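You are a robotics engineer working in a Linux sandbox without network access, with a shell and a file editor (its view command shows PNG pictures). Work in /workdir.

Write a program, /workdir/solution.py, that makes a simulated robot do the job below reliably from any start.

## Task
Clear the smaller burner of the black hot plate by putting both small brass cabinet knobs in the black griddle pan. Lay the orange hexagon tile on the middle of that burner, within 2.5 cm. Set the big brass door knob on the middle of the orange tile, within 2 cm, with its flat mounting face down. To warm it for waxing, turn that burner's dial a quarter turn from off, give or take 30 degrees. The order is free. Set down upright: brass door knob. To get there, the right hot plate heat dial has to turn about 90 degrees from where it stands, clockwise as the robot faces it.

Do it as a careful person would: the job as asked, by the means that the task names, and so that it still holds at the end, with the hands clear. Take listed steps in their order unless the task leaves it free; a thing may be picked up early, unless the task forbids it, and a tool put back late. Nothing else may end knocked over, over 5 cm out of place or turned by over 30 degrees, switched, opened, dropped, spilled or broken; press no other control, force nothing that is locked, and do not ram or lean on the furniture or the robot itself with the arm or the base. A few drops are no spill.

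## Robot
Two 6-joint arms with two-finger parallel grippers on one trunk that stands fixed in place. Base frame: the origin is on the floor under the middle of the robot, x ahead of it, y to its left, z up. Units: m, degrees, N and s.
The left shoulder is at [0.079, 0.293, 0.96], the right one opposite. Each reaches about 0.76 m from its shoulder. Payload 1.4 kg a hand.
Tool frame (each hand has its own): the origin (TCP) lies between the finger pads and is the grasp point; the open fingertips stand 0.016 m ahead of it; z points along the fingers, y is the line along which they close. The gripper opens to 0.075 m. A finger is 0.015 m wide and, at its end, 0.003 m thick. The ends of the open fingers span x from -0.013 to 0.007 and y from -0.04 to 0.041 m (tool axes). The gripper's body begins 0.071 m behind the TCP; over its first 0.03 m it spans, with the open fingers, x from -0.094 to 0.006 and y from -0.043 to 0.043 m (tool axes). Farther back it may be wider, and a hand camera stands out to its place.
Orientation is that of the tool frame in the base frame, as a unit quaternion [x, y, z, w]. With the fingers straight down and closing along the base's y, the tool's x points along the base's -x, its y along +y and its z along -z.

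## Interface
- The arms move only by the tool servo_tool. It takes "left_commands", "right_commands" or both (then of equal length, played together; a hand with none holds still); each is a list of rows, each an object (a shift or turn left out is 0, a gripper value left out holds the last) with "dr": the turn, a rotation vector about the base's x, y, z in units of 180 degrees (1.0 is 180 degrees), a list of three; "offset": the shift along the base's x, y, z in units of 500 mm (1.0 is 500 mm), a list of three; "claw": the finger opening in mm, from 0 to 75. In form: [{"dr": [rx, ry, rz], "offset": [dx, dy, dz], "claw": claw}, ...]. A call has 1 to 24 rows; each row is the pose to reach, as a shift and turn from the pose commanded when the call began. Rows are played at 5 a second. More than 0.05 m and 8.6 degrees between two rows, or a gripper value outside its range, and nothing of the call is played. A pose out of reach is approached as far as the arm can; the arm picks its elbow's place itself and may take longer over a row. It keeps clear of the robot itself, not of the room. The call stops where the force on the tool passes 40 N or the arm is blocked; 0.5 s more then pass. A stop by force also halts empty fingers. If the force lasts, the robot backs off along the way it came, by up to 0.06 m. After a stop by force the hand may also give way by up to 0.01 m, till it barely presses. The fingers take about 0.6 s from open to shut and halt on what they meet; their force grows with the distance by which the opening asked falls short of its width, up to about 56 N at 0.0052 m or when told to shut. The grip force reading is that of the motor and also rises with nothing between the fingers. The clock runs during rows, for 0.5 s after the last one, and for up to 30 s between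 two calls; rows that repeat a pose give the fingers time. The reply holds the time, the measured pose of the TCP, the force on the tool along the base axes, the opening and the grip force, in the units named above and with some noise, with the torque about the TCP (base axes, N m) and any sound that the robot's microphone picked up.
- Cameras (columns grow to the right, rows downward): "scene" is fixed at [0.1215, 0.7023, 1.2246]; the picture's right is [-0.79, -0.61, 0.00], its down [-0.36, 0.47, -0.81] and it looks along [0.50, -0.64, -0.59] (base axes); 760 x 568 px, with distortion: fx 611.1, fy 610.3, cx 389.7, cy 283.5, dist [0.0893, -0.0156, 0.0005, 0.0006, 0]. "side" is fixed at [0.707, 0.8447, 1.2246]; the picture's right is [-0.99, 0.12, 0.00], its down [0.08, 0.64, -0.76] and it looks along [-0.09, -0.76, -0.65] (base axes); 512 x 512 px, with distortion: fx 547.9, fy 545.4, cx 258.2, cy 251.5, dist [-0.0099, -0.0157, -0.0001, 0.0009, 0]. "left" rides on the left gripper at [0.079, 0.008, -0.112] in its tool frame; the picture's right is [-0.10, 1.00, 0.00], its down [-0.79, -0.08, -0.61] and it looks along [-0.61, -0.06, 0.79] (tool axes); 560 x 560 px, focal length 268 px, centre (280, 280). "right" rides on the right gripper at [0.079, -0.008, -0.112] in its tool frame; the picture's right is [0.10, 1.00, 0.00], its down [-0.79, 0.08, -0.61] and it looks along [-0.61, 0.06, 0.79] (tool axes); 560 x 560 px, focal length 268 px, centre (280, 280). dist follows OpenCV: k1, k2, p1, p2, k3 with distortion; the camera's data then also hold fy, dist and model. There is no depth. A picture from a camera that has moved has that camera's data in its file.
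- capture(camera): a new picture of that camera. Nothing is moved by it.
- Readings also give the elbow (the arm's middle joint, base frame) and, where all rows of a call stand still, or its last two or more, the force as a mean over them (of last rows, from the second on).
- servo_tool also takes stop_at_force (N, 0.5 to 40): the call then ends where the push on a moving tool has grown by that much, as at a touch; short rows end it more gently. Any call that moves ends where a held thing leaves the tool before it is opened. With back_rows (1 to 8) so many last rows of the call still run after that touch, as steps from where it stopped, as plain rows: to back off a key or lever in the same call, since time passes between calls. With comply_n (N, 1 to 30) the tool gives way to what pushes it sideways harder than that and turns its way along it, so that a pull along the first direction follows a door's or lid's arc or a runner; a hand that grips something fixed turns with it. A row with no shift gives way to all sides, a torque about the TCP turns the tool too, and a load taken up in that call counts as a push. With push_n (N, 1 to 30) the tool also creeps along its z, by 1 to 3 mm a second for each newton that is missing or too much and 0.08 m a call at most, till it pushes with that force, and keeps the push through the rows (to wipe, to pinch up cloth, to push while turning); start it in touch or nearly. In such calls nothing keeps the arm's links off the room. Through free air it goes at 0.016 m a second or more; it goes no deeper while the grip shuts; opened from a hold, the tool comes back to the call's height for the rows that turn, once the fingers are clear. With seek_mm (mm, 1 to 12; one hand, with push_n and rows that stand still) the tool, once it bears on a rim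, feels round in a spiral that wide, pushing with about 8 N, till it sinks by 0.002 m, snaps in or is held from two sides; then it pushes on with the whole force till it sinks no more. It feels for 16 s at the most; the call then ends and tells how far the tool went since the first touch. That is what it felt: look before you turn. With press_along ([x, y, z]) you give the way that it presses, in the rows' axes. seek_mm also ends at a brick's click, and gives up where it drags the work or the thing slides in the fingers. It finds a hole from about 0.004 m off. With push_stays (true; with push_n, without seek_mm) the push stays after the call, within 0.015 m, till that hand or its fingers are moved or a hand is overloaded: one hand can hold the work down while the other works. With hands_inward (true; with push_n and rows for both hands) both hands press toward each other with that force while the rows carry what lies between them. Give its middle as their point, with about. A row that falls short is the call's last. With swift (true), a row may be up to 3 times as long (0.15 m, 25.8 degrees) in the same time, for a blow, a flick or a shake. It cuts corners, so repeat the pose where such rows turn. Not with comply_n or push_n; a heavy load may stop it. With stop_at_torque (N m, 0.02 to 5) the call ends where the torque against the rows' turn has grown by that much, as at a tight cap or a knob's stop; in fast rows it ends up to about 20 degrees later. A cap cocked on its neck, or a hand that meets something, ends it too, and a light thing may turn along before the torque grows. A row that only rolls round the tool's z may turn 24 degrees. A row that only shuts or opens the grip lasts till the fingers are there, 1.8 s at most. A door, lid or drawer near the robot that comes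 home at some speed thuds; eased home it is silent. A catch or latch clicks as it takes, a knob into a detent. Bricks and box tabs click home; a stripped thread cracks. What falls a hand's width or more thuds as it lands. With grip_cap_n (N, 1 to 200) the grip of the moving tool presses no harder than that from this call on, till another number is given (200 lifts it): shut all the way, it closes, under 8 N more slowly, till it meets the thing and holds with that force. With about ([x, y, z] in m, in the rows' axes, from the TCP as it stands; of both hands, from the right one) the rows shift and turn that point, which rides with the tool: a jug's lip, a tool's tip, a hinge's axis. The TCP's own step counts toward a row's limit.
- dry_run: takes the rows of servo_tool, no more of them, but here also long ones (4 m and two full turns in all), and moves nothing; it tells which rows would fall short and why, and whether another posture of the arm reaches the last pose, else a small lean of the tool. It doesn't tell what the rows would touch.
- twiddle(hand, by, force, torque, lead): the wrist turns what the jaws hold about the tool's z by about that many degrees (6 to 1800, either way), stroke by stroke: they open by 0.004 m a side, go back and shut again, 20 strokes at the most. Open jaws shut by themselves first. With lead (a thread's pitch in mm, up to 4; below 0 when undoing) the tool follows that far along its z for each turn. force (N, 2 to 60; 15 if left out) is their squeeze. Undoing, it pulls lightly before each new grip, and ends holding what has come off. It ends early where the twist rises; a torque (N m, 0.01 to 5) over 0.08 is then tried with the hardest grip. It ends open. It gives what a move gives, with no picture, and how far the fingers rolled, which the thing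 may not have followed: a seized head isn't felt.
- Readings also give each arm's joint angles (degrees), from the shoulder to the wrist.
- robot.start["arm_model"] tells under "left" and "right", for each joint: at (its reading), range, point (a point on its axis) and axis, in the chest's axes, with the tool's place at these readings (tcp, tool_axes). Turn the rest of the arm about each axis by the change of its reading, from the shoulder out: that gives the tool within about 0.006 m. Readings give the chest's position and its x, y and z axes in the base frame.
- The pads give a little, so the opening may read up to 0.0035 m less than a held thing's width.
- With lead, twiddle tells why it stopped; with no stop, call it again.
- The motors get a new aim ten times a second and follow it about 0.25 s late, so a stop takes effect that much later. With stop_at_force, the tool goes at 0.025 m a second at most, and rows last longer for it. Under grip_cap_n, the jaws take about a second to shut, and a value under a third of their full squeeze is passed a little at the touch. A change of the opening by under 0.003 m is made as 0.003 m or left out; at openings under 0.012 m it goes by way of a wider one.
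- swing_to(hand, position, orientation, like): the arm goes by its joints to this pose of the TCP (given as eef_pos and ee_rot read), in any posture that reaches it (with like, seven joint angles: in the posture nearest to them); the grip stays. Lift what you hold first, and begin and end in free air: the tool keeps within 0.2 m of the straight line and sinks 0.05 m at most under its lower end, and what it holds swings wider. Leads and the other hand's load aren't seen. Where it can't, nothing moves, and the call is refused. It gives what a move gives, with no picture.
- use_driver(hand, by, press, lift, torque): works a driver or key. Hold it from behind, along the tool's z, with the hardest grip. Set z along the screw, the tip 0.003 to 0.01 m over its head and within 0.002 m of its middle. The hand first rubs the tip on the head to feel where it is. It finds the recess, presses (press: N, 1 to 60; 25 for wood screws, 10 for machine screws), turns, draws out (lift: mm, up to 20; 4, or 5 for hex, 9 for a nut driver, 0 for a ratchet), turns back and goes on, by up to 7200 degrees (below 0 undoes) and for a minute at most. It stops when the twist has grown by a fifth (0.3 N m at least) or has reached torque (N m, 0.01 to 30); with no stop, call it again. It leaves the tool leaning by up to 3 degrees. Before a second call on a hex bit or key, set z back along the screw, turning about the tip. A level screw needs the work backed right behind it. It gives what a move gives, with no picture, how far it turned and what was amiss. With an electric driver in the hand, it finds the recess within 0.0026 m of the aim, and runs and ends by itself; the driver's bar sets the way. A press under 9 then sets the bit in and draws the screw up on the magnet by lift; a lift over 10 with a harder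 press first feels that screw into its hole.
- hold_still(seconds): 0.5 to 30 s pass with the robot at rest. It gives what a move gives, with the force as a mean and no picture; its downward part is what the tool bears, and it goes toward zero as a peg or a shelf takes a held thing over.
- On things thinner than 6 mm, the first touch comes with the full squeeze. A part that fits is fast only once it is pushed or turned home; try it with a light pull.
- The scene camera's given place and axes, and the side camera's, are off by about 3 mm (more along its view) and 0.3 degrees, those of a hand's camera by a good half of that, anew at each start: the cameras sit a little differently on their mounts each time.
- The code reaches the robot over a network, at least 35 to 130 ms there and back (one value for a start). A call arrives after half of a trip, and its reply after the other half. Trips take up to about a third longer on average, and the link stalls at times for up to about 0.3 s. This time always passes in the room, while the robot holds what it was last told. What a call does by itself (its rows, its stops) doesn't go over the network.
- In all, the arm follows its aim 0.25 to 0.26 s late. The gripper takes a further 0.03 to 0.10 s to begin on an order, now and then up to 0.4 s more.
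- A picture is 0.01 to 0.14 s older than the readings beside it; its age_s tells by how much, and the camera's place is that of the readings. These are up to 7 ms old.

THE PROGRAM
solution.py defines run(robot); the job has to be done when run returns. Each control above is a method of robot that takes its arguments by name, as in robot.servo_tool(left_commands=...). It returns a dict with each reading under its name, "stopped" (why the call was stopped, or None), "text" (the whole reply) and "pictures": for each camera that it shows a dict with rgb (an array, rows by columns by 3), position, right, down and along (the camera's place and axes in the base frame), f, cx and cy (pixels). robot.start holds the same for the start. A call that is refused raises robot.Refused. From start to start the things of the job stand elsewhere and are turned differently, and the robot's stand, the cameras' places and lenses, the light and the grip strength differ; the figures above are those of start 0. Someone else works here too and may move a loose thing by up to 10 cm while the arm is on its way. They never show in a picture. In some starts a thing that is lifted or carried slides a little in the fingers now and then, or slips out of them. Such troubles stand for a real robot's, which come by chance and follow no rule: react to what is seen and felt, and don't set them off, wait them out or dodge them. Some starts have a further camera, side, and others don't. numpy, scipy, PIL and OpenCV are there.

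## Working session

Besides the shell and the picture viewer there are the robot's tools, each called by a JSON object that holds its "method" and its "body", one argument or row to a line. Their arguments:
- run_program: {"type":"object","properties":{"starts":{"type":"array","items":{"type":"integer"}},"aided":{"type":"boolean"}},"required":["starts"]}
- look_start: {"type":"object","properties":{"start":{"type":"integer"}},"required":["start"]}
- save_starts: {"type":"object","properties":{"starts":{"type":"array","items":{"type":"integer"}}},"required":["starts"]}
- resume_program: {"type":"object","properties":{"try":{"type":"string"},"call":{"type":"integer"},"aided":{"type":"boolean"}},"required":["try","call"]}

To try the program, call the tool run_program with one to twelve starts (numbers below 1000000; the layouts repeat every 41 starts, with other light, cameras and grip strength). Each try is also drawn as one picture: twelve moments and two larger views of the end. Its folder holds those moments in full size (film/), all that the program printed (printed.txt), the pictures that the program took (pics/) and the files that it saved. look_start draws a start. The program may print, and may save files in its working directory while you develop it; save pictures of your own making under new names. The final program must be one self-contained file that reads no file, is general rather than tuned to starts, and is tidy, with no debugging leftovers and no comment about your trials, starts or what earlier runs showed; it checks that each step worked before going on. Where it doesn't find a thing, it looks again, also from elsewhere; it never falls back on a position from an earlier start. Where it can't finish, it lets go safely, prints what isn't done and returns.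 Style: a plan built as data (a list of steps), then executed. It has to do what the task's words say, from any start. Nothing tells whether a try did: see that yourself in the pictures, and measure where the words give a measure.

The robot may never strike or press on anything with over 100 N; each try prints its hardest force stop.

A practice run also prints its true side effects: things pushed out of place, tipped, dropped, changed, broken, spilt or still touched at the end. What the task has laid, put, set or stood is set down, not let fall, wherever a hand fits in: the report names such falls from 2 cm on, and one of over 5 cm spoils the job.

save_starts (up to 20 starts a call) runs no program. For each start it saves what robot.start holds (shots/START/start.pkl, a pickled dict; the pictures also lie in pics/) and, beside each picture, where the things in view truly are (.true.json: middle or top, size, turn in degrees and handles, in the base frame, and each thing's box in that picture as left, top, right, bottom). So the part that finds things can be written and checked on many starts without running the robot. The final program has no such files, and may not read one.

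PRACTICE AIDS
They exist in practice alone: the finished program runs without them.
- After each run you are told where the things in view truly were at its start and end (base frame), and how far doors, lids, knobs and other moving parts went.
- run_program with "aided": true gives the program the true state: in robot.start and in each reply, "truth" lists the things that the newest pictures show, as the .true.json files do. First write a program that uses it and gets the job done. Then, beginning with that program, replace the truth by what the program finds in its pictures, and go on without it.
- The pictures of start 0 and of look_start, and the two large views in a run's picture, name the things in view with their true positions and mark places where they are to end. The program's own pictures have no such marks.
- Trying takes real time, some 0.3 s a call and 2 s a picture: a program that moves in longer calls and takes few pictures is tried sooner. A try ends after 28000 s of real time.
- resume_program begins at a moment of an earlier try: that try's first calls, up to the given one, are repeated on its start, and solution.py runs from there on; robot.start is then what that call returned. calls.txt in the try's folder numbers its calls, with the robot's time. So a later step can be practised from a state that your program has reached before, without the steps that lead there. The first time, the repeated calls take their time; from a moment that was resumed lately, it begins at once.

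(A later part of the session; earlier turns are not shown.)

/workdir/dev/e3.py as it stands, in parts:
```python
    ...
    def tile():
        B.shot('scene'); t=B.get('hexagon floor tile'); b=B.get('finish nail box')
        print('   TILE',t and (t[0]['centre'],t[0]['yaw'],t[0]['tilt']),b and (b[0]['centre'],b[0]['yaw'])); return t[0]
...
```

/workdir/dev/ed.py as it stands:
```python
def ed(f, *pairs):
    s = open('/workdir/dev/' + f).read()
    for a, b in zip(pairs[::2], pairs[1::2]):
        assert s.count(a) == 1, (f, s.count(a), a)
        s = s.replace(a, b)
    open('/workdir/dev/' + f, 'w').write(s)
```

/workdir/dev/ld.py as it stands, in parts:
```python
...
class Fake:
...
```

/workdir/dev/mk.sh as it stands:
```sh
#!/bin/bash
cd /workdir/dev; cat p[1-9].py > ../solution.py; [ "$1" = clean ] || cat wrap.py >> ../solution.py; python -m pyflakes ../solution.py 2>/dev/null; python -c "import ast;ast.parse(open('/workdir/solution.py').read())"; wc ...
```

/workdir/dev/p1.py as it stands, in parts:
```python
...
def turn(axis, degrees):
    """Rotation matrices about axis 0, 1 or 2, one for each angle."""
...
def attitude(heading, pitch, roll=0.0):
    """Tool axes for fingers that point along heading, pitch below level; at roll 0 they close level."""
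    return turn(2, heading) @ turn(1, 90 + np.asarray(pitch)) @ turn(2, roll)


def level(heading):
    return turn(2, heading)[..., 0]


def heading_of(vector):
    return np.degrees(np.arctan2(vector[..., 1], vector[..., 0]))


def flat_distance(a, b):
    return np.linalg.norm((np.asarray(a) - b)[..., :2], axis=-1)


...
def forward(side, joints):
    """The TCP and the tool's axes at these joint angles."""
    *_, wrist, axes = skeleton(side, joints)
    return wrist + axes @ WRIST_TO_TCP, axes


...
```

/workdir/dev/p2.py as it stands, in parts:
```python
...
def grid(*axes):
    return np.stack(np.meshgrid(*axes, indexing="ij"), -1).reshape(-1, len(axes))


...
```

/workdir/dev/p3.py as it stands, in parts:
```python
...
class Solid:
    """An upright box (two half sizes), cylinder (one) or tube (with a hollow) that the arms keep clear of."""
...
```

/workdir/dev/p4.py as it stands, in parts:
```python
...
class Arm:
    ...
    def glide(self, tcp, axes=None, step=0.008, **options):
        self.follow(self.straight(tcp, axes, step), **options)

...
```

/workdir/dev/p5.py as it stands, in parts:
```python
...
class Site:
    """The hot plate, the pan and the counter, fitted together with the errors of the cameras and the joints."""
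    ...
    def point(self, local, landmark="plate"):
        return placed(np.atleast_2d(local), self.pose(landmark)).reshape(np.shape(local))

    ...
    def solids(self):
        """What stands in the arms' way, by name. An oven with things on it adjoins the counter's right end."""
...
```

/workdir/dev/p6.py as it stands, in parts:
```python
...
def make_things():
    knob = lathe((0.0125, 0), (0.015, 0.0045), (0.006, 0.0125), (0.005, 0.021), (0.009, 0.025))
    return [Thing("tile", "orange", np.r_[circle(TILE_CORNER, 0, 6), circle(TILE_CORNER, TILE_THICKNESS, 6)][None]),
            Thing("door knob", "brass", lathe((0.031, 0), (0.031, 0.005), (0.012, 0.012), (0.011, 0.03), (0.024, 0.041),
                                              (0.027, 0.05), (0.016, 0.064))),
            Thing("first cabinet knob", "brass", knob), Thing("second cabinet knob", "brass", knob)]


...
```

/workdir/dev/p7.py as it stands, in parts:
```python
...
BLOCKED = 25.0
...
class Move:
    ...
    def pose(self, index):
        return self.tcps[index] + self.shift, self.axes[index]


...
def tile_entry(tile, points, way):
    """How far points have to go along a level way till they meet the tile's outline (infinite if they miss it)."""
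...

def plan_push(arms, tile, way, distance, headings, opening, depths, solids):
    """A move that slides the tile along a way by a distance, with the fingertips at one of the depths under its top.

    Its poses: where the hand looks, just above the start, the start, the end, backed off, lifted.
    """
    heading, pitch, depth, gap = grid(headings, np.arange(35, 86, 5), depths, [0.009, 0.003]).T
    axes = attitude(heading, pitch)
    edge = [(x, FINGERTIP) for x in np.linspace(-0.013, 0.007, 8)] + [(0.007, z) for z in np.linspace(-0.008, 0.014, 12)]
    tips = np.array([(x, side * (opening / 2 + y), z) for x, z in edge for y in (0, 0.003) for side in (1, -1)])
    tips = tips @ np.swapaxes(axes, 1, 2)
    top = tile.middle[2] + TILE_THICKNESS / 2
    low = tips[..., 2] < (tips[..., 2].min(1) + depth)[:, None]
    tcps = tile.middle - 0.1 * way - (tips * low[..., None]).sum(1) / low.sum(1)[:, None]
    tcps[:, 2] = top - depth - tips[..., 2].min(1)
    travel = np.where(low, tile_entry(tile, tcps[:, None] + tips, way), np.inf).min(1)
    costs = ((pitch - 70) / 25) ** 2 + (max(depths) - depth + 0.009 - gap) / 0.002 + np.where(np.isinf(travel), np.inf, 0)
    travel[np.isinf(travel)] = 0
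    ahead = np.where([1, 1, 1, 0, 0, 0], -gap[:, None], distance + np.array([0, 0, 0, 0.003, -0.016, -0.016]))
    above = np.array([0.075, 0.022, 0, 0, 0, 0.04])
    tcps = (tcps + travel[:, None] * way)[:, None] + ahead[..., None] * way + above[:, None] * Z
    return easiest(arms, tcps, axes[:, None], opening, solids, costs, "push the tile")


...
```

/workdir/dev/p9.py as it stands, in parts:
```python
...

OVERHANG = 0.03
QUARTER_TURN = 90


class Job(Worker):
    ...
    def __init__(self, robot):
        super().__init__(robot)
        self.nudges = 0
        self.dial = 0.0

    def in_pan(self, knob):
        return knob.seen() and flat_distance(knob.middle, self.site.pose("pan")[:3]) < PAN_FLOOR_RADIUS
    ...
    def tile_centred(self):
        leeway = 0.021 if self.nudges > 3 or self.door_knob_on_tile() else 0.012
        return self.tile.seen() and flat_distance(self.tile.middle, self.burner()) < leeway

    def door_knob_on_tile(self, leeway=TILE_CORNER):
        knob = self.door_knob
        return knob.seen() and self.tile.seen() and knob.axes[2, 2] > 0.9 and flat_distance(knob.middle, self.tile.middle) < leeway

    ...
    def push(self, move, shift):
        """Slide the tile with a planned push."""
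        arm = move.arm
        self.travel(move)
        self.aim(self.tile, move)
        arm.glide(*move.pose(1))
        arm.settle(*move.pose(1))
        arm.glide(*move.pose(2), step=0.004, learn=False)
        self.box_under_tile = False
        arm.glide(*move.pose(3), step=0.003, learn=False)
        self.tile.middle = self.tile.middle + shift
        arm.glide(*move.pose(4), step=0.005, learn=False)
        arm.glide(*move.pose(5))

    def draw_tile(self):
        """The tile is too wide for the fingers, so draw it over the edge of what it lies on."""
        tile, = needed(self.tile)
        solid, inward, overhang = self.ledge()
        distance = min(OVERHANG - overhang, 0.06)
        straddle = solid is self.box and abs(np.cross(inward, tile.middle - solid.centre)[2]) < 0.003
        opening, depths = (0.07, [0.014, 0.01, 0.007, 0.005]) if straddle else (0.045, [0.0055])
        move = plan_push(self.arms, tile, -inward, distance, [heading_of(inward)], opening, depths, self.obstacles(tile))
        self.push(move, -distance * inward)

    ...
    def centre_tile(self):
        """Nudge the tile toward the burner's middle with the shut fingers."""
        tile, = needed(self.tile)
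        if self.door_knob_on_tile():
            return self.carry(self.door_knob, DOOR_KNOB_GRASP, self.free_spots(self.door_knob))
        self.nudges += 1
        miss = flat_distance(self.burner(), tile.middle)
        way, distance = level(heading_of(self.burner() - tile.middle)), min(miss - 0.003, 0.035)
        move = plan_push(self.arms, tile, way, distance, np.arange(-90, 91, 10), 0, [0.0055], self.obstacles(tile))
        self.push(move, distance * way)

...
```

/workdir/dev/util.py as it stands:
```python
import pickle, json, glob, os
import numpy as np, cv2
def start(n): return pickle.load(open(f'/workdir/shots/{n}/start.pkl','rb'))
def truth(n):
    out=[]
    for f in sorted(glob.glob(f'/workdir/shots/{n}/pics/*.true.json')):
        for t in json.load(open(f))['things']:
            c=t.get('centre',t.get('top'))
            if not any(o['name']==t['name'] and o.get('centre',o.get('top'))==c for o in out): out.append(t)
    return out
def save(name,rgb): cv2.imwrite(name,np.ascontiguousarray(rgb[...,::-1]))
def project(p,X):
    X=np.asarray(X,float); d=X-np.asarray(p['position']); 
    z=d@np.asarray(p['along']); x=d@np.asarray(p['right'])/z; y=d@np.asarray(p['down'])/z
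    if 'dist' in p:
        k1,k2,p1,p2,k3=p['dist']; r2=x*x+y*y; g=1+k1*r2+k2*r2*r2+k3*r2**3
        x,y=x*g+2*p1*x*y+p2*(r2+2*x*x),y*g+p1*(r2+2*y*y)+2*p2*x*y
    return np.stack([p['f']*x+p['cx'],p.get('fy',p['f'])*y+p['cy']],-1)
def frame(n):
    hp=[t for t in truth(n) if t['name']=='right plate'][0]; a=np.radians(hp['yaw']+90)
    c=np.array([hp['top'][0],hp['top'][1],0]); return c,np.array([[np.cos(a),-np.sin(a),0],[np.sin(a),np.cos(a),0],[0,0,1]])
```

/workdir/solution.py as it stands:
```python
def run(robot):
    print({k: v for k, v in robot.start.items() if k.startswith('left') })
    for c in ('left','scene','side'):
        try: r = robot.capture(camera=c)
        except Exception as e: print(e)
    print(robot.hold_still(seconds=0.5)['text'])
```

{"method": "resume_program", "body": {
  "try": "022_start3",
  "call": 95,
  "aided": true
}}

```text
start 3: the program ran to its end; ended at 211 s after 4 calls; force stops 0; side effects: hex tile is still touched; picture: runs/023_start3/film.png
truly, at the start (base frame, m): cabinet knob middle [0.59, 0.13, 0.527], turned 180.0 degrees; griddle pan middle [0.686, 0.317, 0.537], turned -30.0 degrees; cabinet knob middle [0.65, 0.15, 0.527], turned 180.0 degrees; hexagon floor tile middle [0.5, -0.12, 0.493], turned 180.0 degrees; right plate top [0.64, 0.115, 0.515], turned -90.0 degrees; brass door knob middle [0.599, -0.178, 0.472], turned -8.0 degrees; right hot plate heat dial middle [0.499, 0.115, 0.479], turned to 210.0 degrees (shut 210.0, open 0.0); soda cup middle [0.53, -0.375, 0.815], turned 180.0 degrees; left hot plate heat dial middle [0.499, 0.365, 0.479], turned to 210.0 degrees (shut 210.0, open 0.0); hot plate middle [0.635, 0.24, 0.477], turned -90.0 degrees; finish nail box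 middle [0.5, -0.12, 0.465], turned 180.0 degrees; takeout box middle [0.7, -0.41, 0.77], turned -90.0 degrees; microwave door middle [0.448, -0.514, 0.591], turned to 0.0 degrees (shut 0.0, open 100.0)
truly, at the end (base frame, m): cabinet knob middle [0.623, 0.319, 0.532], turned -159.0 degrees; griddle pan middle [0.686, 0.317, 0.537], turned -30.0 degrees; cabinet knob middle [0.589, 0.353, 0.532], turned -152.0 degrees; hexagon floor tile middle [0.623, 0.102, 0.518], turned -130.0 degrees; right plate top [0.64, 0.115, 0.515], turned -90.0 degrees; brass door knob middle [0.599, -0.178, 0.472], turned -8.0 degrees; right hot plate heat dial middle [0.499, 0.115, 0.479], turned to 210.0 degrees (shut 210.0, open 0.0); hot plate middle [0.635, 0.24, 0.477], turned -90.0 degrees; finish nail box middle [0.503, -0.12, 0.465], turned 180.0 degrees; soda cup middle [0.53, -0.375, 0.815], turned 180.0 degrees; hot plate cord middle [0.964, 0.139, 0.367]; microwave door middle [0.448, -0.514, 0.591], turned to 0.0 degrees (shut 0.0, open 100.0); takeout box middle [0.57, -0.59, 0.76], turned -90.0 degrees
truly, parts that move: right hot plate heat dial turns from 210 (shut) to 0 (open) degrees: 210 at the start, 210 to 210 on the way, 210 at the end; left hot plate heat dial turns from 210 (shut) to 0 (open) degrees: 210 at the start, 210 to 210 on the way, 210 at the end; microwave door turns from 0 (shut) to 100 (open) degrees: 0 at the start, 0 to 0 on the way, 0 at the end; microwave turntable turns from 0 (shut) to 90 (open) degrees: 0 at the start, 0 to 0 on the way, 0 at the end
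{'left_eef_pos': [0.6022, 0.0802, 0.5442], 'left_ee_rot': [0.207, 0.937, -0.026, 0.28], 'left_contact_force': [-11.5, 3.2, 8.0], 'left_torque': [-0.04, -0.09, 0.03], 'left_gripper_width': 0.0, 'left_grip_force': 38.6, 'left_joint angles': [23.1, 103.0, 0.0, 31.8, 12.7, 92.8, -2.7], 'left_elbow': [0.315, 0.1909, 0.9], "left joints allow a turn about the tool's z of": [110.0, -120.0]}
clock: 211.3
left_eef_pos: [0.6025, 0.0801, 0.5445]
left_ee_rot: [0.207, 0.937, -0.026, 0.28]
left_contact_force: [-6.5, 3.0, 4.9]
left_mean force: [-7.06, 2.42, 4.91]
left_torque: [-0.02, -0.05, 0.06]
left_gripper_width: 0.0
left_grip_force: 38.2
left_joint angles: [23.1, 103.0, 0.0, 31.7, 12.8, 92.8, -2.7]
left_elbow: [0.315, 0.1909, 0.9]
right_eef_pos: [0.2507, -0.335, 0.9377]
right_ee_rot: [0.07, 0.997, -0.016, 0.02]
right_contact_force: [-1.2, 0.9, 0.4]
right_mean force: [-1.29, 0.66, 0.69]
right_torque: [0.06, 0.01, -0.03]
right_gripper_width: 0.075
right_grip_force: 0.0
right_joint angles: [-8.7, -9.0, 0.0, 122.1, 64.4, 91.7, -0.8]
right_elbow: [0.0391, -0.2969, 1.2209]
chest position: [0.0, 0.0, 0.9602]
chest axes: [[1.0, 0.0, 0.0], [0.0, 1.0, 0.0], [0.0, 0.0, 1.0]]
```

```bash
cd /workdir; ls runs/023_start3/pics | tail; python - <<'E'
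import cv2,glob,json,numpy as np
fs=sorted(glob.glob('/workdir/runs/023_start3/pics/*.png'))[-3:]
o=[]
for f in fs:
    j=json.load(open(f[:-3]+'json')); im=cv2.imread(f)
    p=np.array([0.6,0.09,0.52])-j['position']; u=np.array([p@j['right'],p@j['down']])/(p@j['along'])*j['f']+[j['cx'],j['cy']]
    r=110 if 'left' in f else 55
    c=im[max(int(u[1]-r),0):int(u[1]+r),max(int(u[0]-r),0):int(u[0]+r)]
    c=cv2.resize(c,(600,600),interpolation=cv2.INTER_CUBIC)
    c=(255*(c/255.)**.6).astype(np.uint8)
    o.append(c[::-1,::-1] if 'left' in f else c)
cv2.imwrite('dev/c1.png',np.hstack(o)); print(fs)
E
```

```text
121_left.json
121_left.png
122_scene.json
122_scene.png
123_side.json
123_side.png
['/workdir/runs/023_start3/pics/121_left.png', '/workdir/runs/023_start3/pics/122_scene.png', '/workdir/runs/023_start3/pics/123_side.png']
```

View /workdir/dev/c1.png

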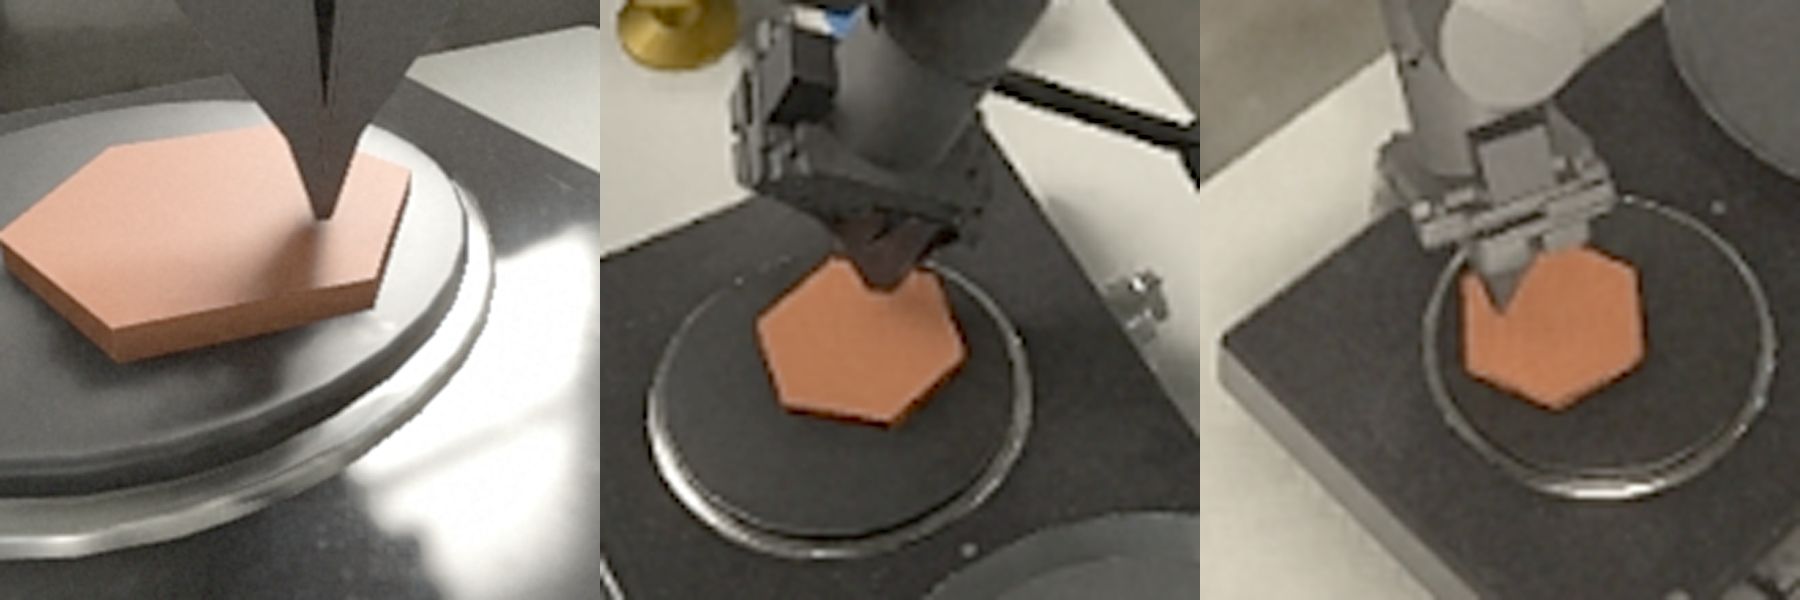

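{"method": "resume_program", "body": {
  "try": "022_start3",
  "call": 94,
  "aided": true
}}

```text
start 3: the program ran to its end; ended at 208 s after 4 calls; force stops 0; side effects: none; picture: runs/024_start3/film.png
truly, at the start (base frame, m): cabinet knob middle [0.59, 0.13, 0.527], turned 180.0 degrees; griddle pan middle [0.686, 0.317, 0.537], turned -30.0 degrees; cabinet knob middle [0.65, 0.15, 0.527], turned 180.0 degrees; hexagon floor tile middle [0.5, -0.12, 0.493], turned 180.0 degrees; right plate top [0.64, 0.115, 0.515], turned -90.0 degrees; brass door knob middle [0.599, -0.178, 0.472], turned -8.0 degrees; right hot plate heat dial middle [0.499, 0.115, 0.479], turned to 210.0 degrees (shut 210.0, open 0.0); soda cup middle [0.53, -0.375, 0.815], turned 180.0 degrees; left hot plate heat dial middle [0.499, 0.365, 0.479], turned to 210.0 degrees (shut 210.0, open 0.0); hot plate middle [0.635, 0.24, 0.477], turned -90.0 degrees; finish nail box middle [0.5, -0.12, 0.465], turned 180.0 degrees; takeout box middle [0.7, -0.41, 0.77], turned -90.0 degrees; microwave door middle [0.448, -0.514, 0.591], turned to 0.0 degrees (shut 0.0, open 100.0)
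truly, at the end (base frame, m): cabinet knob middle [0.623, 0.319, 0.532], turned -159.0 degrees; griddle pan middle [0.686, 0.317, 0.537], turned -30.0 degrees; cabinet knob middle [0.589, 0.353, 0.532], turned -152.0 degrees; hexagon floor tile middle [0.619, 0.1, 0.518], turned -131.0 degrees; right plate top [0.64, 0.115, 0.515], turned -90.0 degrees; brass door knob middle [0.599, -0.178, 0.472], turned -8.0 degrees; right hot plate heat dial middle [0.499, 0.115, 0.479], turned to 210.0 degrees (shut 210.0, open 0.0); hot plate middle [0.635, 0.24, 0.477], turned -90.0 degrees; finish nail box middle [0.503, -0.12, 0.465], turned 180.0 degrees; soda cup middle [0.53, -0.375, 0.815], turned 180.0 degrees; hot plate cord middle [0.964, 0.139, 0.367]; microwave door middle [0.448, -0.514, 0.591], turned to 0.0 degrees (shut 0.0, open 100.0); takeout box middle [0.57, -0.59, 0.76], turned -90.0 degrees
truly, parts that move: right hot plate heat dial turns from 210 (shut) to 0 (open) degrees: 210 at the start, 210 to 210 on the way, 210 at the end; left hot plate heat dial turns from 210 (shut) to 0 (open) degrees: 210 at the start, 210 to 210 on the way, 210 at the end; microwave door turns from 0 (shut) to 100 (open) degrees: 0 at the start, 0 to 0 on the way, 0 at the end; microwave turntable turns from 0 (shut) to 90 (open) degrees: 0 at the start, 0 to 0 on the way, 0 at the end
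{'left_eef_pos': [0.5712, 0.0618, 0.5435], 'left_ee_rot': [0.21, 0.936, -0.027, 0.28], 'left_contact_force': [-4.0, 1.3, 3.5], 'left_torque': [0.0, -0.01, -0.03], 'left_gripper_width': 0.0, 'left_grip_force': 38.6, 'left_joint angles': [26.3, 95.2, 0.0, 49.8, 2.6, 94.5, -0.2], 'left_elbow': [0.314, 0.1749, 0.936], "left joints allow a turn about the tool's z of": [120.0, -120.0]}
clock: 207.5
left_eef_pos: [0.5712, 0.0618, 0.5436]
left_ee_rot: [0.21, 0.936, -0.027, 0.28]
left_contact_force: [-4.1, 3.1, 3.9]
left_mean force: [-4.58, 2.52, 3.99]
left_torque: [0.0, -0.02, 0.01]
left_gripper_width: 0.0
left_grip_force: 38.2
left_joint angles: [26.3, 95.2, 0.0, 49.8, 2.6, 94.5, -0.2]
left_elbow: [0.314, 0.1749, 0.936]
right_eef_pos: [0.2507, -0.335, 0.9378]
right_ee_rot: [0.07, 0.997, -0.016, 0.02]
right_contact_force: [-1.2, 0.9, 0.5]
right_mean force: [-1.3, 0.67, 0.71]
right_torque: [0.06, 0.01, -0.03]
right_gripper_width: 0.075
right_grip_force: 0.0
right_joint angles: [-8.7, -9.0, 0.0, 122.1, 64.4, 91.7, -0.8]
right_elbow: [0.0391, -0.2969, 1.2209]
chest position: [0.0, 0.0, 0.9602]
chest axes: [[1.0, 0.0, 0.0], [0.0, 1.0, 0.0], [0.0, 0.0, 1.0]]
```

```bash
cd /workdir; cat > dev/zz.py <<'E'
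import cv2,glob,json,numpy as np,sys
fs=sorted(glob.glob('/workdir/runs/'+sys.argv[1]+'*/pics/*.png'))[-int(sys.argv[2]):]
P=np.array(eval(sys.argv[3])); o=[]
for f in fs:
    j=json.load(open(f[:-3]+'json')); im=cv2.imread(f)
    p=P-j['position']; u=np.array([p@j['right'],p@j['down']])/(p@j['along'])*j['f']+[j['cx'],j['cy']]
    hand='left' in f or 'right' in f
    r=110 if hand else 55
    c=im[max(int(u[1]-r),0):int(u[1]+r),max(int(u[0]-r),0):int(u[0]+r)]
    c=cv2.resize(c,(600,600),interpolation=cv2.INTER_CUBIC)
    c=(255*(c/255.)**.6).astype(np.uint8)
    o.append(c[::-1,::-1] if hand else c)
cv2.imwrite('/workdir/dev/c1.png',np.hstack(o)); print(fs)
E
python dev/zz.py 024 3 "[0.58,0.07,0.53]"
```

```text
['/workdir/runs/024_start3/pics/120_left.png', '/workdir/runs/024_start3/pics/121_scene.png', '/workdir/runs/024_start3/pics/122_side.png']
```

View /workdir/dev/c1.png

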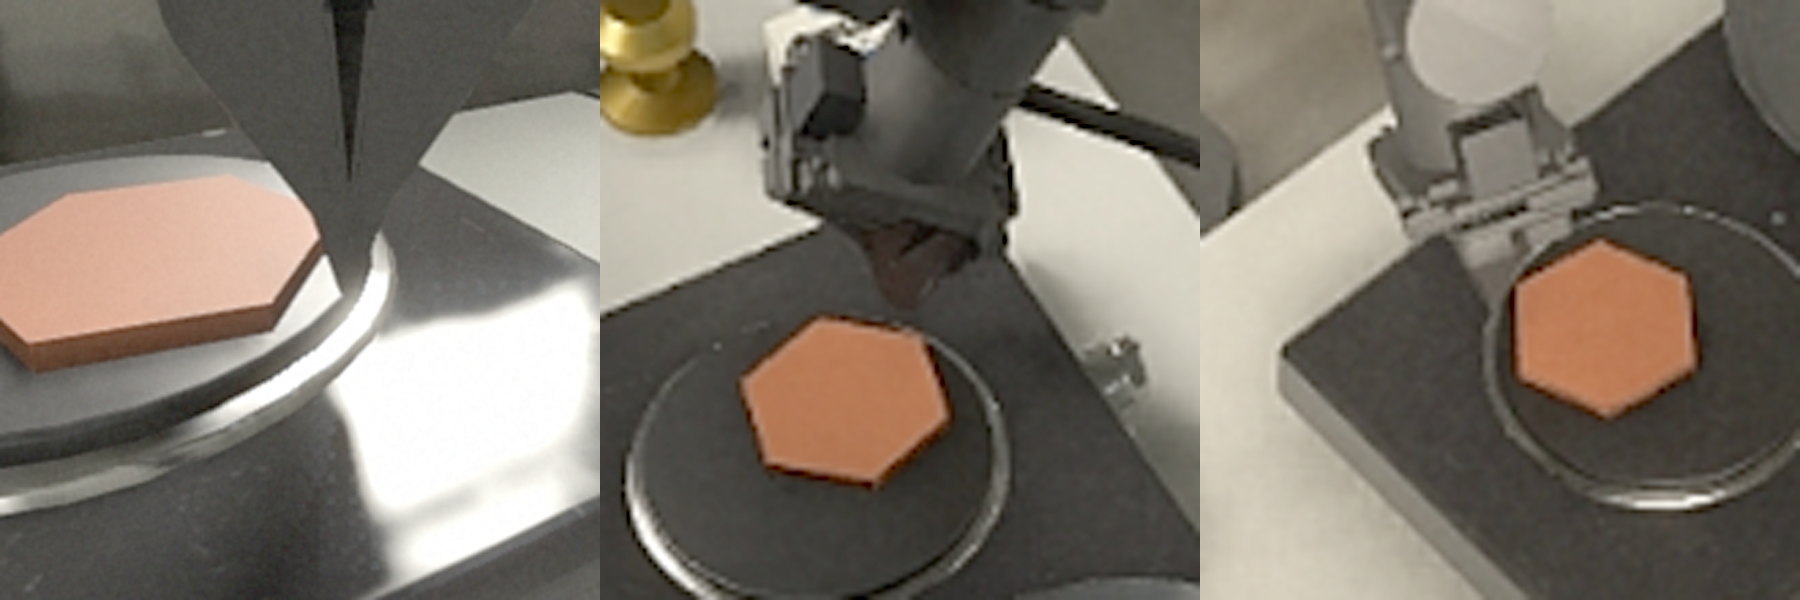

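```bash
cd /workdir/dev; ./mk.sh; cat ld.py; cat > t20.py <<'E'
import sys; sys.path.insert(0,'/workdir')
import numpy as np, pickle
exec(''.join(open(f'p{i}.py').read() for i in range(1,10)))
np.set_printoptions(precision=4,suppress=True)
U=pickle.load(open('../runs/022_start3/upd.pkl','rb'))
u=[x for x in U if x['n']==92][0]; off=u['off']; print(off,u['values'][:4])
for a in ([26.3, 95.2, 0.0, 49.8, 2.6, 94.5, -0.2],[23.1, 103.0, 0.0, 31.8, 12.7, 92.8, -2.7]):
    m=-1; q=np.array([m*a[0],a[1],a[3]-WRIST_KINK,a[4],m*(a[5]-90),m*a[6]])
    t,R=forward('left',q+off); print(forward('left',q)[0], t, 'tips',t+R@[.007,0,.016], t+R@[-.013,0,.016], 'burner', u['values'][2]+BURNER_TOP)
E
python t20.py
```

```text
1664 ../solution.py
import glob,os
exec(''.join(open(f'/workdir/dev/p{k}.py').read() for k in range(1,10) if os.path.exists(f'/workdir/dev/p{k}.py')))
from util import start,truth,frame,save
import time,sys
np.set_printoptions(precision=1,suppress=True,linewidth=220)
class Fake:
    def __init__(s,n,side=True):
        s.start=start(n)
        if not side: s.start['pictures'].pop('side',0)
    def capture(s,camera): return s.start
def show(site,v,k=1.0,extra=None):
    im=cv2.resize((255*(v.rgb/255.)**.6*(.6+.4*v.free[...,None])).astype(np.uint8),None,fx=k,fy=k,interpolation=cv2.INTER_CUBIC)
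    P=site.tracer([v])(v,site.values[None])[0,:,:2]
    for u in P[v.sample(v.free,P)>0]: cv2.circle(im,tuple(((u+.5)*k).astype(int)),1,(0,255,0),-1)
    if extra is not None:
        for u in v.pixels(extra): cv2.circle(im,tuple(((u+.5)*k).astype(int)),1,(255,0,255),-1)
    return im[::-1,::-1] if v.camera in SIDES else im
def mont(ims,cols,h=400,name='c1.png'):
    ims=[cv2.resize(i,(int(i.shape[1]*h/i.shape[0]),h),interpolation=cv2.INTER_AREA) for i in ims]
    rows=[np.hstack(ims[i:i+cols]) for i in range(0,len(ims),cols)]; W=max(r.shape[1] for r in rows)
    save(name,np.vstack([np.pad(r,((0,0),(0,W-r.shape[1]),(0,0))) for r in rows]))
[ 1.4899  1.1002 -0.2576  1.3173  2.1122 -4.3904] [0.6361 0.1157 0.4376 0.011 ]
[0.5714 0.062  0.5438] [0.5632 0.0715 0.5323] tips [0.5651 0.0707 0.515 ] [0.5814 0.0649 0.5251] burner 0.5125867021571061
[0.6023 0.0798 0.5445] [0.5936 0.0894 0.5329] tips [0.5955 0.0886 0.5155] [0.6117 0.0828 0.5256] burner 0.5125867021571061
```

```bash
cd /workdir/dev; cat ed.py; cat t11.py; python - <<'E'
from ed import ed
ed('p7.py','''def plan_push(arms, tile, way, distance, headings, opening, depths, solids):''','''def plan_push(arms, tile, way, distance, headings, rolls, opening, depths, solids):''',
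'''    Its poses: where the hand looks, just above the start, the start, the end, backed off, lifted.
    """
    heading, pitch, depth, gap = grid(headings, np.arange(35, 86, 5), depths, [0.009, 0.003]).T
    axes = attitude(heading, pitch)
''','''    The fingers should meet the tile with a steep edge, as they would ride up on a sloping one.
    Its poses: where the hand looks, just above the start, the start, the end, backed off, lifted.
    """
    heading, pitch, roll, depth, gap = grid(headings, np.arange(25, 91, 5), rolls, depths, [0.009, 0.003]).T
    axes = attitude(heading, pitch, roll)
''','''    low = tips[..., 2] < (tips[..., 2].min(1) + depth)[:, None]
''','''    rise = tips[..., 2] - tips[..., 2].min(1, keepdims=True)
    low = rise < depth[:, None]
''','''    travel = np.where(low, tile_entry(tile, tcps[:, None] + tips, way), np.inf).min(1)
    costs = ((pitch - 70) / 25) ** 2 + (max(depths) - depth + 0.009 - gap) / 0.002 + np.where(np.isinf(travel), np.inf, 0)
    travel[np.isinf(travel)] = 0
''','''    entries = np.minimum(tile_entry(tile, tcps[:, None] + tips, way), 0.2)
    travel, lowest_travel = (np.where(band, entries, 0.2).min(1) for band in (low, rise < 0.0015))
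    costs = 3 * ((lowest_travel - travel) / depth) ** 2 + (max(depths) - depth + 0.009 - gap) / 0.002 + BLOCKED * (travel == 0.2)
    costs += ((pitch - 70 + 0.4 * np.abs(roll)) / 25) ** 2
''')
ed('p9.py','''OVERHANG = 0.03
''','''OVERHANG = 0.03
PUSH_SINKS = (0.001, 0.004, -0.0015, 0.007)
''','''        self.nudges = 0
''','''        self.nudges = 0
        self.vain_pushes = 0
        self.pushed_from = np.zeros(3)
''','''        """Slide the tile with a planned push."""
        arm = move.arm
''','''        """Slide the tile with a planned push; if the last one did not move it, at another height."""
        self.vain_pushes += flat_distance(self.tile.middle, self.pushed_from) < 0.006
        move.tcps[1:4, 2] -= PUSH_SINKS[self.vain_pushes % len(PUSH_SINKS)]
        arm = move.arm
''','''        self.box_under_tile = False
        arm.glide(*move.pose(3)''','''        self.box_under_tile, self.pushed_from = False, self.tile.middle
        arm.glide(*move.pose(3)''',
'[heading_of(inward)], opening','[heading_of(inward)], [0], opening',
'np.arange(-90, 91, 10), 0, [0.0055]','np.arange(-90, 91, 10), [-90, 0, 90], 0, [0.0055]')
E
```

```text
def ed(f, *pairs):
    s = open('/workdir/dev/' + f).read()
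    for a, b in zip(pairs[::2], pairs[1::2]):
        assert s.count(a) == 1, (f, s.count(a), a)
        s = s.replace(a, b)
    open('/workdir/dev/' + f, 'w').write(s)
from ld import *
np.set_printoptions(precision=3,suppress=True,linewidth=220)
def desc(m,k=-1):
    R=m.axes[k]; return '%s c%.1f h%d p%d'%(m.arm.side[0].upper(),m.cost,round(heading_of(R[:,2])),round(-np.degrees(np.arcsin(R[2,2]))))
def tr(f):
    try: return f()
    except Trouble as e: return 'XXXX'
for n in eval(sys.argv[1]):
    r=Fake(n); arms={s:Arm(r,s) for s in SIDES}; A=list(arms.values()); S=Site(r,arms); c,R=frame(n); h=heading_of(R[:,0]); t0=time.time()
    S.values[:9]=[*c[:2],.44,h,*(c+R@[-.02,.24,0])[:2],*(c+R@[-.2396,-.415,0])[:2],h]
    so=S.solids(); so['box']=Solid(S.point([-.14,-.235,0]),BOX_HALF,.49,h); tile,door,k1,k2=make_things(); T=truth(n)
    for t in (tile,door,k1,k2): t.axes=np.eye(3)
    tile.middle=S.point([-.14,-.235,.0535]); tile.axes=turn(2,h+30); door.middle=np.array([t['centre'] for t in T if 'door' in t['name']][0])
    k1.middle=S.point([-.05,.015,.0875]); k2.middle=S.point([.01,.035,.0875]); out=[]
    SO=lambda *th:list(so.values())+[t.solid() for t in th]
    def spots(th,others):
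        P=S.point(grid(np.arange(-.225,.06,.02),np.arange(-.165,.14,.02),[0])); sl=SO(*others); top=support(sl,P)
        ok=(support(sl,P[:,None]+circle(th.radius+.003))==top[:,None]).all(1)&np.isin(top,[so[k].top for k in('counter','plate','burner')])
        P[:,2]=top+th.height/2; P=P[ok]; return P[::len(P)//20+1]
    def carry(th,g,goals,others):
        o=''
        for _ in range(3):
            try: a,b,p=plan_carry(A,g,th.middle,goals,spots(th,others),SO(*others))
            except Trouble: return o+'XXXX'
            th.middle=p; o+=desc(a)+'>c%.1f'%b.cost
            if np.linalg.norm(goals-p,axis=1).min()<1e-6: return o
            o+=' via'+str(S.local(p))+' '
    G=S.pose('pan')[:3]+(PAN_FLOOR+.0125)*Z+np.r_[circle(.03,0,6),circle(.065,0,12)]
    out+=[carry(k1,KNOB_GRASP,G,[tile,door,k2])]; out+=[carry(k2,KNOB_GRASP,G[flat_distance(G,k1.middle)>.045],[tile,door,k1])]
    f=level(h)
    out+=['hook',tr(lambda:desc(plan_push(A,tile,-f,.03,[h],.07,[.014,.01,.007,.005],SO(door))))]
    tile.middle=tile.middle-.03*f
    def sc():
        m=plan_scoop(A,tile,f,.03,SO(door)); a=m.arm; a.pose=lambda:m.pose(-1)
        o=desc(m)+' r%d'%np.sign(m.axes[0][2,1])
        try: l=plan_lay(a,np.array([0,0,.036]),turn(0,90),S.point(BURNER_TOP*Z),SO(door))
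        except Trouble: return o+' lay XXXX'
        return o+' lay '+desc(l)+' s%d'%(l.index//130*5)
    out+=['scoop',tr(sc)]
    tile.middle=S.point([0,0,.0785])
    out+=['door',carry(door,DOOR_KNOB_GRASP,tile.middle[None]+.0355*Z,[tile,k1,k2])]
    def dl():
        m,s=plan_turn(A,S.point(DIAL_FOOT),h,90,SO(door,tile)); return desc(m,2)+' %d'%s
    out+=['dial',tr(dl)]
    print(n,c[:2],'|'.join(out),tr(lambda:[round(plan_park(a,c[None],[np.array([.5,1,1.3])],SO()).cost,1).item() for a in A]),'look',[tr(lambda:desc(plan_lookout(a,S.point(WATCHED[a.side]),SO()))) for a in A],'%.0fs'%(time.time()-t0),flush=True)
```

```bash
cd /workdir/dev; sed -i 's/\[h\],.07/[h],[0],.07/' t11.py; cat > t21.py <<'E'
from ld import *
def desc(m,k=-1):
    R=m.axes[k]; return '%s c%.1f h%d p%d r%d'%(m.arm.side[0].upper(),m.cost,round(heading_of(R[:,2])),round(-np.degrees(np.arcsin(R[2,2]))),round(R[2,1]*1.3))
def tr(f):
    try: return f()
    except Trouble as e: return 'XXXX'
for n in eval(sys.argv[1]):
    r=Fake(n); arms={s:Arm(r,s) for s in SIDES}; A=list(arms.values()); S=Site(r,arms); c,R=frame(n); h=heading_of(R[:,0]); t0=time.time()
    S.values[:9]=[*c[:2],.44,h,*(c+R@[-.02,.24,0])[:2],*(c+R@[-.2396,-.415,0])[:2],h]
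    so=S.solids(); so['box']=Solid(S.point([-.14,-.235,0]),BOX_HALF,.49,h); tile,door,k1,k2=make_things()
    tile.middle=S.point([-.14,-.235,.0535]); tile.axes=turn(2,h+30)
    out=[tr(lambda:desc(plan_push(A,tile,-level(h),.03,[h],[0],.07,[.014,.01,.007,.005],list(so.values()))))]
    for w in (0,40,90,150,-120,-60):
        tile.middle=S.point([0,0,.0785])-.025*level(w); tile.axes=turn(2,w+17)
        out+=['%d: '%w+tr(lambda:desc(plan_push(A,tile,level(w),.022,np.arange(-90,91,10),[-90,0,90],0,[.0055],list(so.values()))))]
    print(n,c[:2]*100,'|'.join(out),'%.0fs'%(time.time()-t0),flush=True)
E
OMP_NUM_THREADS=1 python t21.py "[0,1,3,10,12,18,20,25,28,36]"
```

```text
0 [64.   1.5] R c0.2 h0 p75 r0|0: L c0.3 h-60 p30 r1|40: L c0.3 h-30 p35 r-1|90: R c0.3 h10 p35 r1|150: XXXX|-120: L c21.7 h0 p40 r-1|-60: L c0.7 h10 p25 r-1 1s
1 [51.3 25.1] R c24.8 h45 p35 r0|0: L c0.2 h-80 p70 r0|40: L c0.2 h-40 p70 r0|90: L c0.2 h10 p70 r0|150: L c0.3 h10 p35 r-1|-120: L c0.1 h-10 p70 r0|-60: L c0.1 h50 p70 r0 3s
3 [64.  11.5] R c0.4 h0 p70 r0|0: L c0.4 h-50 p30 r1|40: L c0.3 h-40 p35 r-1|90: L c0.3 h-10 p35 r-1|150: XXXX|-120: L c0.3 h-10 p35 r1|-60: L c0.5 h20 p35 r1 1s
10 [59.   1.5] R c0.2 h0 p75 r0|0: L c0.3 h-70 p40 r-1|40: L c0.3 h-50 p35 r-1|90: R c0.3 h10 p35 r-1|150: XXXX|-120: L c0.3 h-10 p35 r1|-60: R c0.3 h50 p35 r-1 2s
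12 [59.  16.5] R c0.2 h0 p75 r0|0: L c0.2 h-80 p70 r0|40: L c0.2 h-40 p70 r0|90: L c0.3 h-30 p35 r-1|150: L c0.3 h10 p35 r-1|-120: L c0.3 h20 p35 r1|-60: L c0.2 h50 p65 r0 2s
18 [64.  -3.5] R c0.2 h0 p75 r0|0: L c0.3 h-60 p35 r1|40: R c0.5 h-10 p25 r1|90: R c0.3 h10 p35 r-1|150: XXXX|-120: XXXX|-60: R c0.3 h50 p35 r-1 1s
20 [69.   6.5] R c1.1 h0 p60 r0|0: L c0.4 h-50 p30 r1|40: L c0.7 h-40 p40 r1|90: XXXX|150: XXXX|-120: XXXX|-60: L c0.7 h10 p35 r-1 0s
25 [64.  11.5] R c0.4 h0 p70 r0|0: L c0.4 h-50 p30 r1|40: L c0.3 h-40 p35 r-1|90: L c0.3 h-10 p35 r-1|150: XXXX|-120: L c0.3 h-10 p35 r1|-60: L c0.5 h20 p35 r1 1s
28 [ 46.3 -44.2] R c0.2 h-45 p75 r0|0: R c0.2 h-80 p70 r0|40: R c0.2 h-40 p70 r0|90: R c0.2 h10 p70 r0|150: R c0.2 h-90 p70 r0|-120: R c0.1 h-10 p70 r0|-60: R c0.1 h50 p70 r0 3s
36 [ 53.4 -44.2] R c0.2 h-45 p75 r0|0: R c0.2 h-80 p70 r0|40: R c0.2 h-40 p70 r0|90: R c0.2 h10 p70 r0|150: R c0.3 h10 p35 r-1|-120: R c0.1 h-10 p70 r0|-60: R c0.1 h50 p70 r0 2s
```

```bash
cd /workdir/dev; python - <<'E'
from ed import ed
ed('p9.py','''        leeway = 0.021 if self.nudges > 3 or self.door_knob_on_tile() else 0.012
''','''        """The leeway grows toward the job's own when nudging does not help, or once the door knob stands on the tile."""
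        leeway = np.interp(self.nudges + 5 * self.door_knob_on_tile(), [2, 6], [0.012, 0.025])
''')
E
./mk.sh
```

```text
1673 ../solution.py
```

{"method": "run_program", "body": {
  "starts": [1,20,36,3],
  "aided": true
}}

```text
start 1: the program ran to its end; ended at 148 s after 91 calls; force stops 0; side effects: none; picture: runs/025_start1/film.png
truly, at the start (base frame, m): cabinet knob middle [0.467, 0.226, 0.527], turned -135.0 degrees; griddle pan middle [0.402, 0.426, 0.537], turned 15.0 degrees; cabinet knob middle [0.495, 0.283, 0.527], turned -135.0 degrees; hexagon floor tile middle [0.58, -0.014, 0.493], turned -135.0 degrees; right plate top [0.513, 0.251, 0.515], turned -45.0 degrees; brass door knob middle [0.655, 0.095, 0.472], turned -87.0 degrees; right hot plate heat dial middle [0.413, 0.151, 0.479], turned to 210.0 degrees (shut 210.0, open 0.0); left hot plate heat dial middle [0.236, 0.328, 0.479], turned to 210.0 degrees (shut 210.0, open 0.0); hot plate middle [0.421, 0.336, 0.477], turned -45.0 degrees
truly, at the end (base frame, m): cabinet knob middle [0.375, 0.407, 0.532], turned -101.0 degrees; griddle pan middle [0.402, 0.426, 0.537], turned 15.0 degrees; cabinet knob middle [0.369, 0.46, 0.532], turned -104.0 degrees; hexagon floor tile middle [0.58, -0.014, 0.493], turned -135.0 degrees; right plate top [0.513, 0.251, 0.515], turned -45.0 degrees; brass door knob middle [0.655, 0.095, 0.472], turned -87.0 degrees; right hot plate heat dial middle [0.413, 0.151, 0.479], turned to 210.0 degrees (shut 210.0, open 0.0)
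truly, parts that move: right hot plate heat dial turns from 210 (shut) to 0 (open) degrees: 210 at the start, 210 to 210 on the way, 210 at the end; left hot plate heat dial turns from 210 (shut) to 0 (open) degrees: 210 at the start, 210 to 210 on the way, 210 at the end

start 20: the program ran to its end; ended at 140 s after 72 calls; force stops 0; side effects: none; picture: runs/025_start20/film.png
truly, at the start (base frame, m): cabinet knob middle [0.64, 0.08, 0.527], turned 180.0 degrees; griddle pan middle [0.736, 0.267, 0.537], turned -30.0 degrees; cabinet knob middle [0.7, 0.1, 0.527], turned 180.0 degrees; hexagon floor tile middle [0.55, -0.17, 0.493], turned 180.0 degrees; right plate top [0.69, 0.065, 0.515], turned -90.0 degrees; brass door knob middle [0.687, -0.189, 0.472], turned -136.0 degrees; right hot plate heat dial middle [0.549, 0.065, 0.479], turned to 210.0 degrees (shut 210.0, open 0.0); soda cup middle [0.58, -0.425, 0.815], turned 180.0 degrees; finish nail box middle [0.55, -0.17, 0.465], turned 180.0 degrees; left hot plate heat dial middle [0.549, 0.315, 0.479], turned to 210.0 degrees (shut 210.0, open 0.0); hot plate middle [0.685, 0.19, 0.477], turned -90.0 degrees; takeout box middle [0.75, -0.46, 0.77], turned -90.0 degrees
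truly, at the end (base frame, m): cabinet knob middle [0.671, 0.267, 0.532], turned -162.0 degrees; griddle pan middle [0.736, 0.267, 0.537], turned -30.0 degrees; cabinet knob middle [0.703, 0.096, 0.527], turned -175.0 degrees; hexagon floor tile middle [0.55, -0.17, 0.493], turned 180.0 degrees; right plate top [0.69, 0.065, 0.515], turned -90.0 degrees; brass door knob middle [0.687, -0.189, 0.472], turned -136.0 degrees; right hot plate heat dial middle [0.549, 0.065, 0.479], turned to 210.0 degrees (shut 210.0, open 0.0); soda cup middle [0.58, -0.425, 0.815], turned 180.0 degrees
truly, parts that move: right hot plate heat dial turns from 210 (shut) to 0 (open) degrees: 210 at the start, 210 to 210 on the way, 210 at the end; left hot plate heat dial turns from 210 (shut) to 0 (open) degrees: 210 at the start, 210 to 210 on the way, 210 at the end

start 36: the program ran to its end; ended at 258 s after 131 calls; force stops 0; side effects: none; picture: runs/025_start36/film.png
truly, at the start (base frame, m): cabinet knob middle [0.509, -0.396, 0.527], turned 135.0 degrees; griddle pan middle [0.709, -0.331, 0.537], turned -75.0 degrees; cabinet knob middle [0.566, -0.424, 0.527], turned 135.0 degrees; hexagon floor tile middle [0.269, -0.509, 0.493], turned 135.0 degrees; right plate top [0.534, -0.442, 0.515], turned -135.0 degrees; brass door knob middle [0.374, -0.575, 0.472], turned -8.0 degrees; right hot plate heat dial middle [0.434, -0.342, 0.479], turned to 210.0 degrees (shut 210.0, open 0.0); soda cup middle [0.11, -0.711, 0.815], turned 135.0 degrees; finish nail box middle [0.269, -0.509, 0.465], turned 135.0 degrees
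truly, at the end (base frame, m): cabinet knob middle [0.634, -0.262, 0.532], turned 153.0 degrees; griddle pan middle [0.707, -0.331, 0.537], turned -75.0 degrees; cabinet knob middle [0.647, -0.319, 0.532], turned 138.0 degrees; hexagon floor tile middle [0.536, -0.441, 0.518], turned -166.0 degrees; right plate top [0.534, -0.442, 0.515], turned -135.0 degrees; brass door knob middle [0.533, -0.442, 0.554], turned 16.0 degrees; right hot plate heat dial middle [0.434, -0.342, 0.479], turned to 124.4 degrees (shut 210.0, open 0.0); soda cup middle [0.11, -0.711, 0.815], turned 135.0 degrees
truly, parts that move: right hot plate heat dial turns from 210 (shut) to 0 (open) degrees: 210 at the start, 123.9 to 210 on the way, 124.4 at the end; left hot plate heat dial turns from 210 (shut) to 0 (open) degrees: 210 at the start, 210 to 210 on the way, 210 at the end; microwave door turns from 0 (shut) to 100 (open) degrees: 0 at the start, 0 to 0 on the way, 0 at the end

start 3: the program ran to its end; ended at 344 s after 163 calls; force stops 0; side effects: none; picture: runs/025_start3/film.png
truly, at the start (base frame, m): cabinet knob middle [0.59, 0.13, 0.527], turned 180.0 degrees; griddle pan middle [0.686, 0.317, 0.537], turned -30.0 degrees; cabinet knob middle [0.65, 0.15, 0.527], turned 180.0 degrees; hexagon floor tile middle [0.5, -0.12, 0.493], turned 180.0 degrees; right plate top [0.64, 0.115, 0.515], turned -90.0 degrees; brass door knob middle [0.599, -0.178, 0.472], turned -8.0 degrees; right hot plate heat dial middle [0.499, 0.115, 0.479], turned to 210.0 degrees (shut 210.0, open 0.0); soda cup middle [0.53, -0.375, 0.815], turned 180.0 degrees; left hot plate heat dial middle [0.499, 0.365, 0.479], turned to 210.0 degrees (shut 210.0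, open 0.0); hot plate middle [0.635, 0.24, 0.477], turned -90.0 degrees; finish nail box middle [0.5, -0.12, 0.465], turned 180.0 degrees; takeout box middle [0.7, -0.41, 0.77], turned -90.0 degrees; microwave door middle [0.448, -0.514, 0.591], turned to 0.0 degrees (shut 0.0, open 100.0)
truly, at the end (base frame, m): cabinet knob middle [0.625, 0.318, 0.532], turned -159.0 degrees; griddle pan middle [0.686, 0.317, 0.537], turned -30.0 degrees; cabinet knob middle [0.587, 0.353, 0.532], turned -153.0 degrees; hexagon floor tile middle [0.637, 0.108, 0.518], turned -123.0 degrees; right plate top [0.64, 0.115, 0.515], turned -90.0 degrees; brass door knob middle [0.637, 0.108, 0.554], turned 36.0 degrees; right hot plate heat dial middle [0.498, 0.115, 0.479], turned to 119.1 degrees (shut 210.0, open 0.0); soda cup middle [0.53, -0.375, 0.815], turned 180.0 degrees; microwave door middle [0.448, -0.514, 0.591], turned to 0.0 degrees (shut 0.0, open 100.0)
truly, parts that move: right hot plate heat dial turns from 210 (shut) to 0 (open) degrees: 210 at the start, 119.1 to 210 on the way, 119.1 at the end; left hot plate heat dial turns from 210 (shut) to 0 (open) degrees: 210 at the start, 210 to 210 on the way, 210 at the end; microwave door turns from 0 (shut) to 100 (open) degrees: 0 at the start, 0 to 0 on the way, 0 at the end
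```

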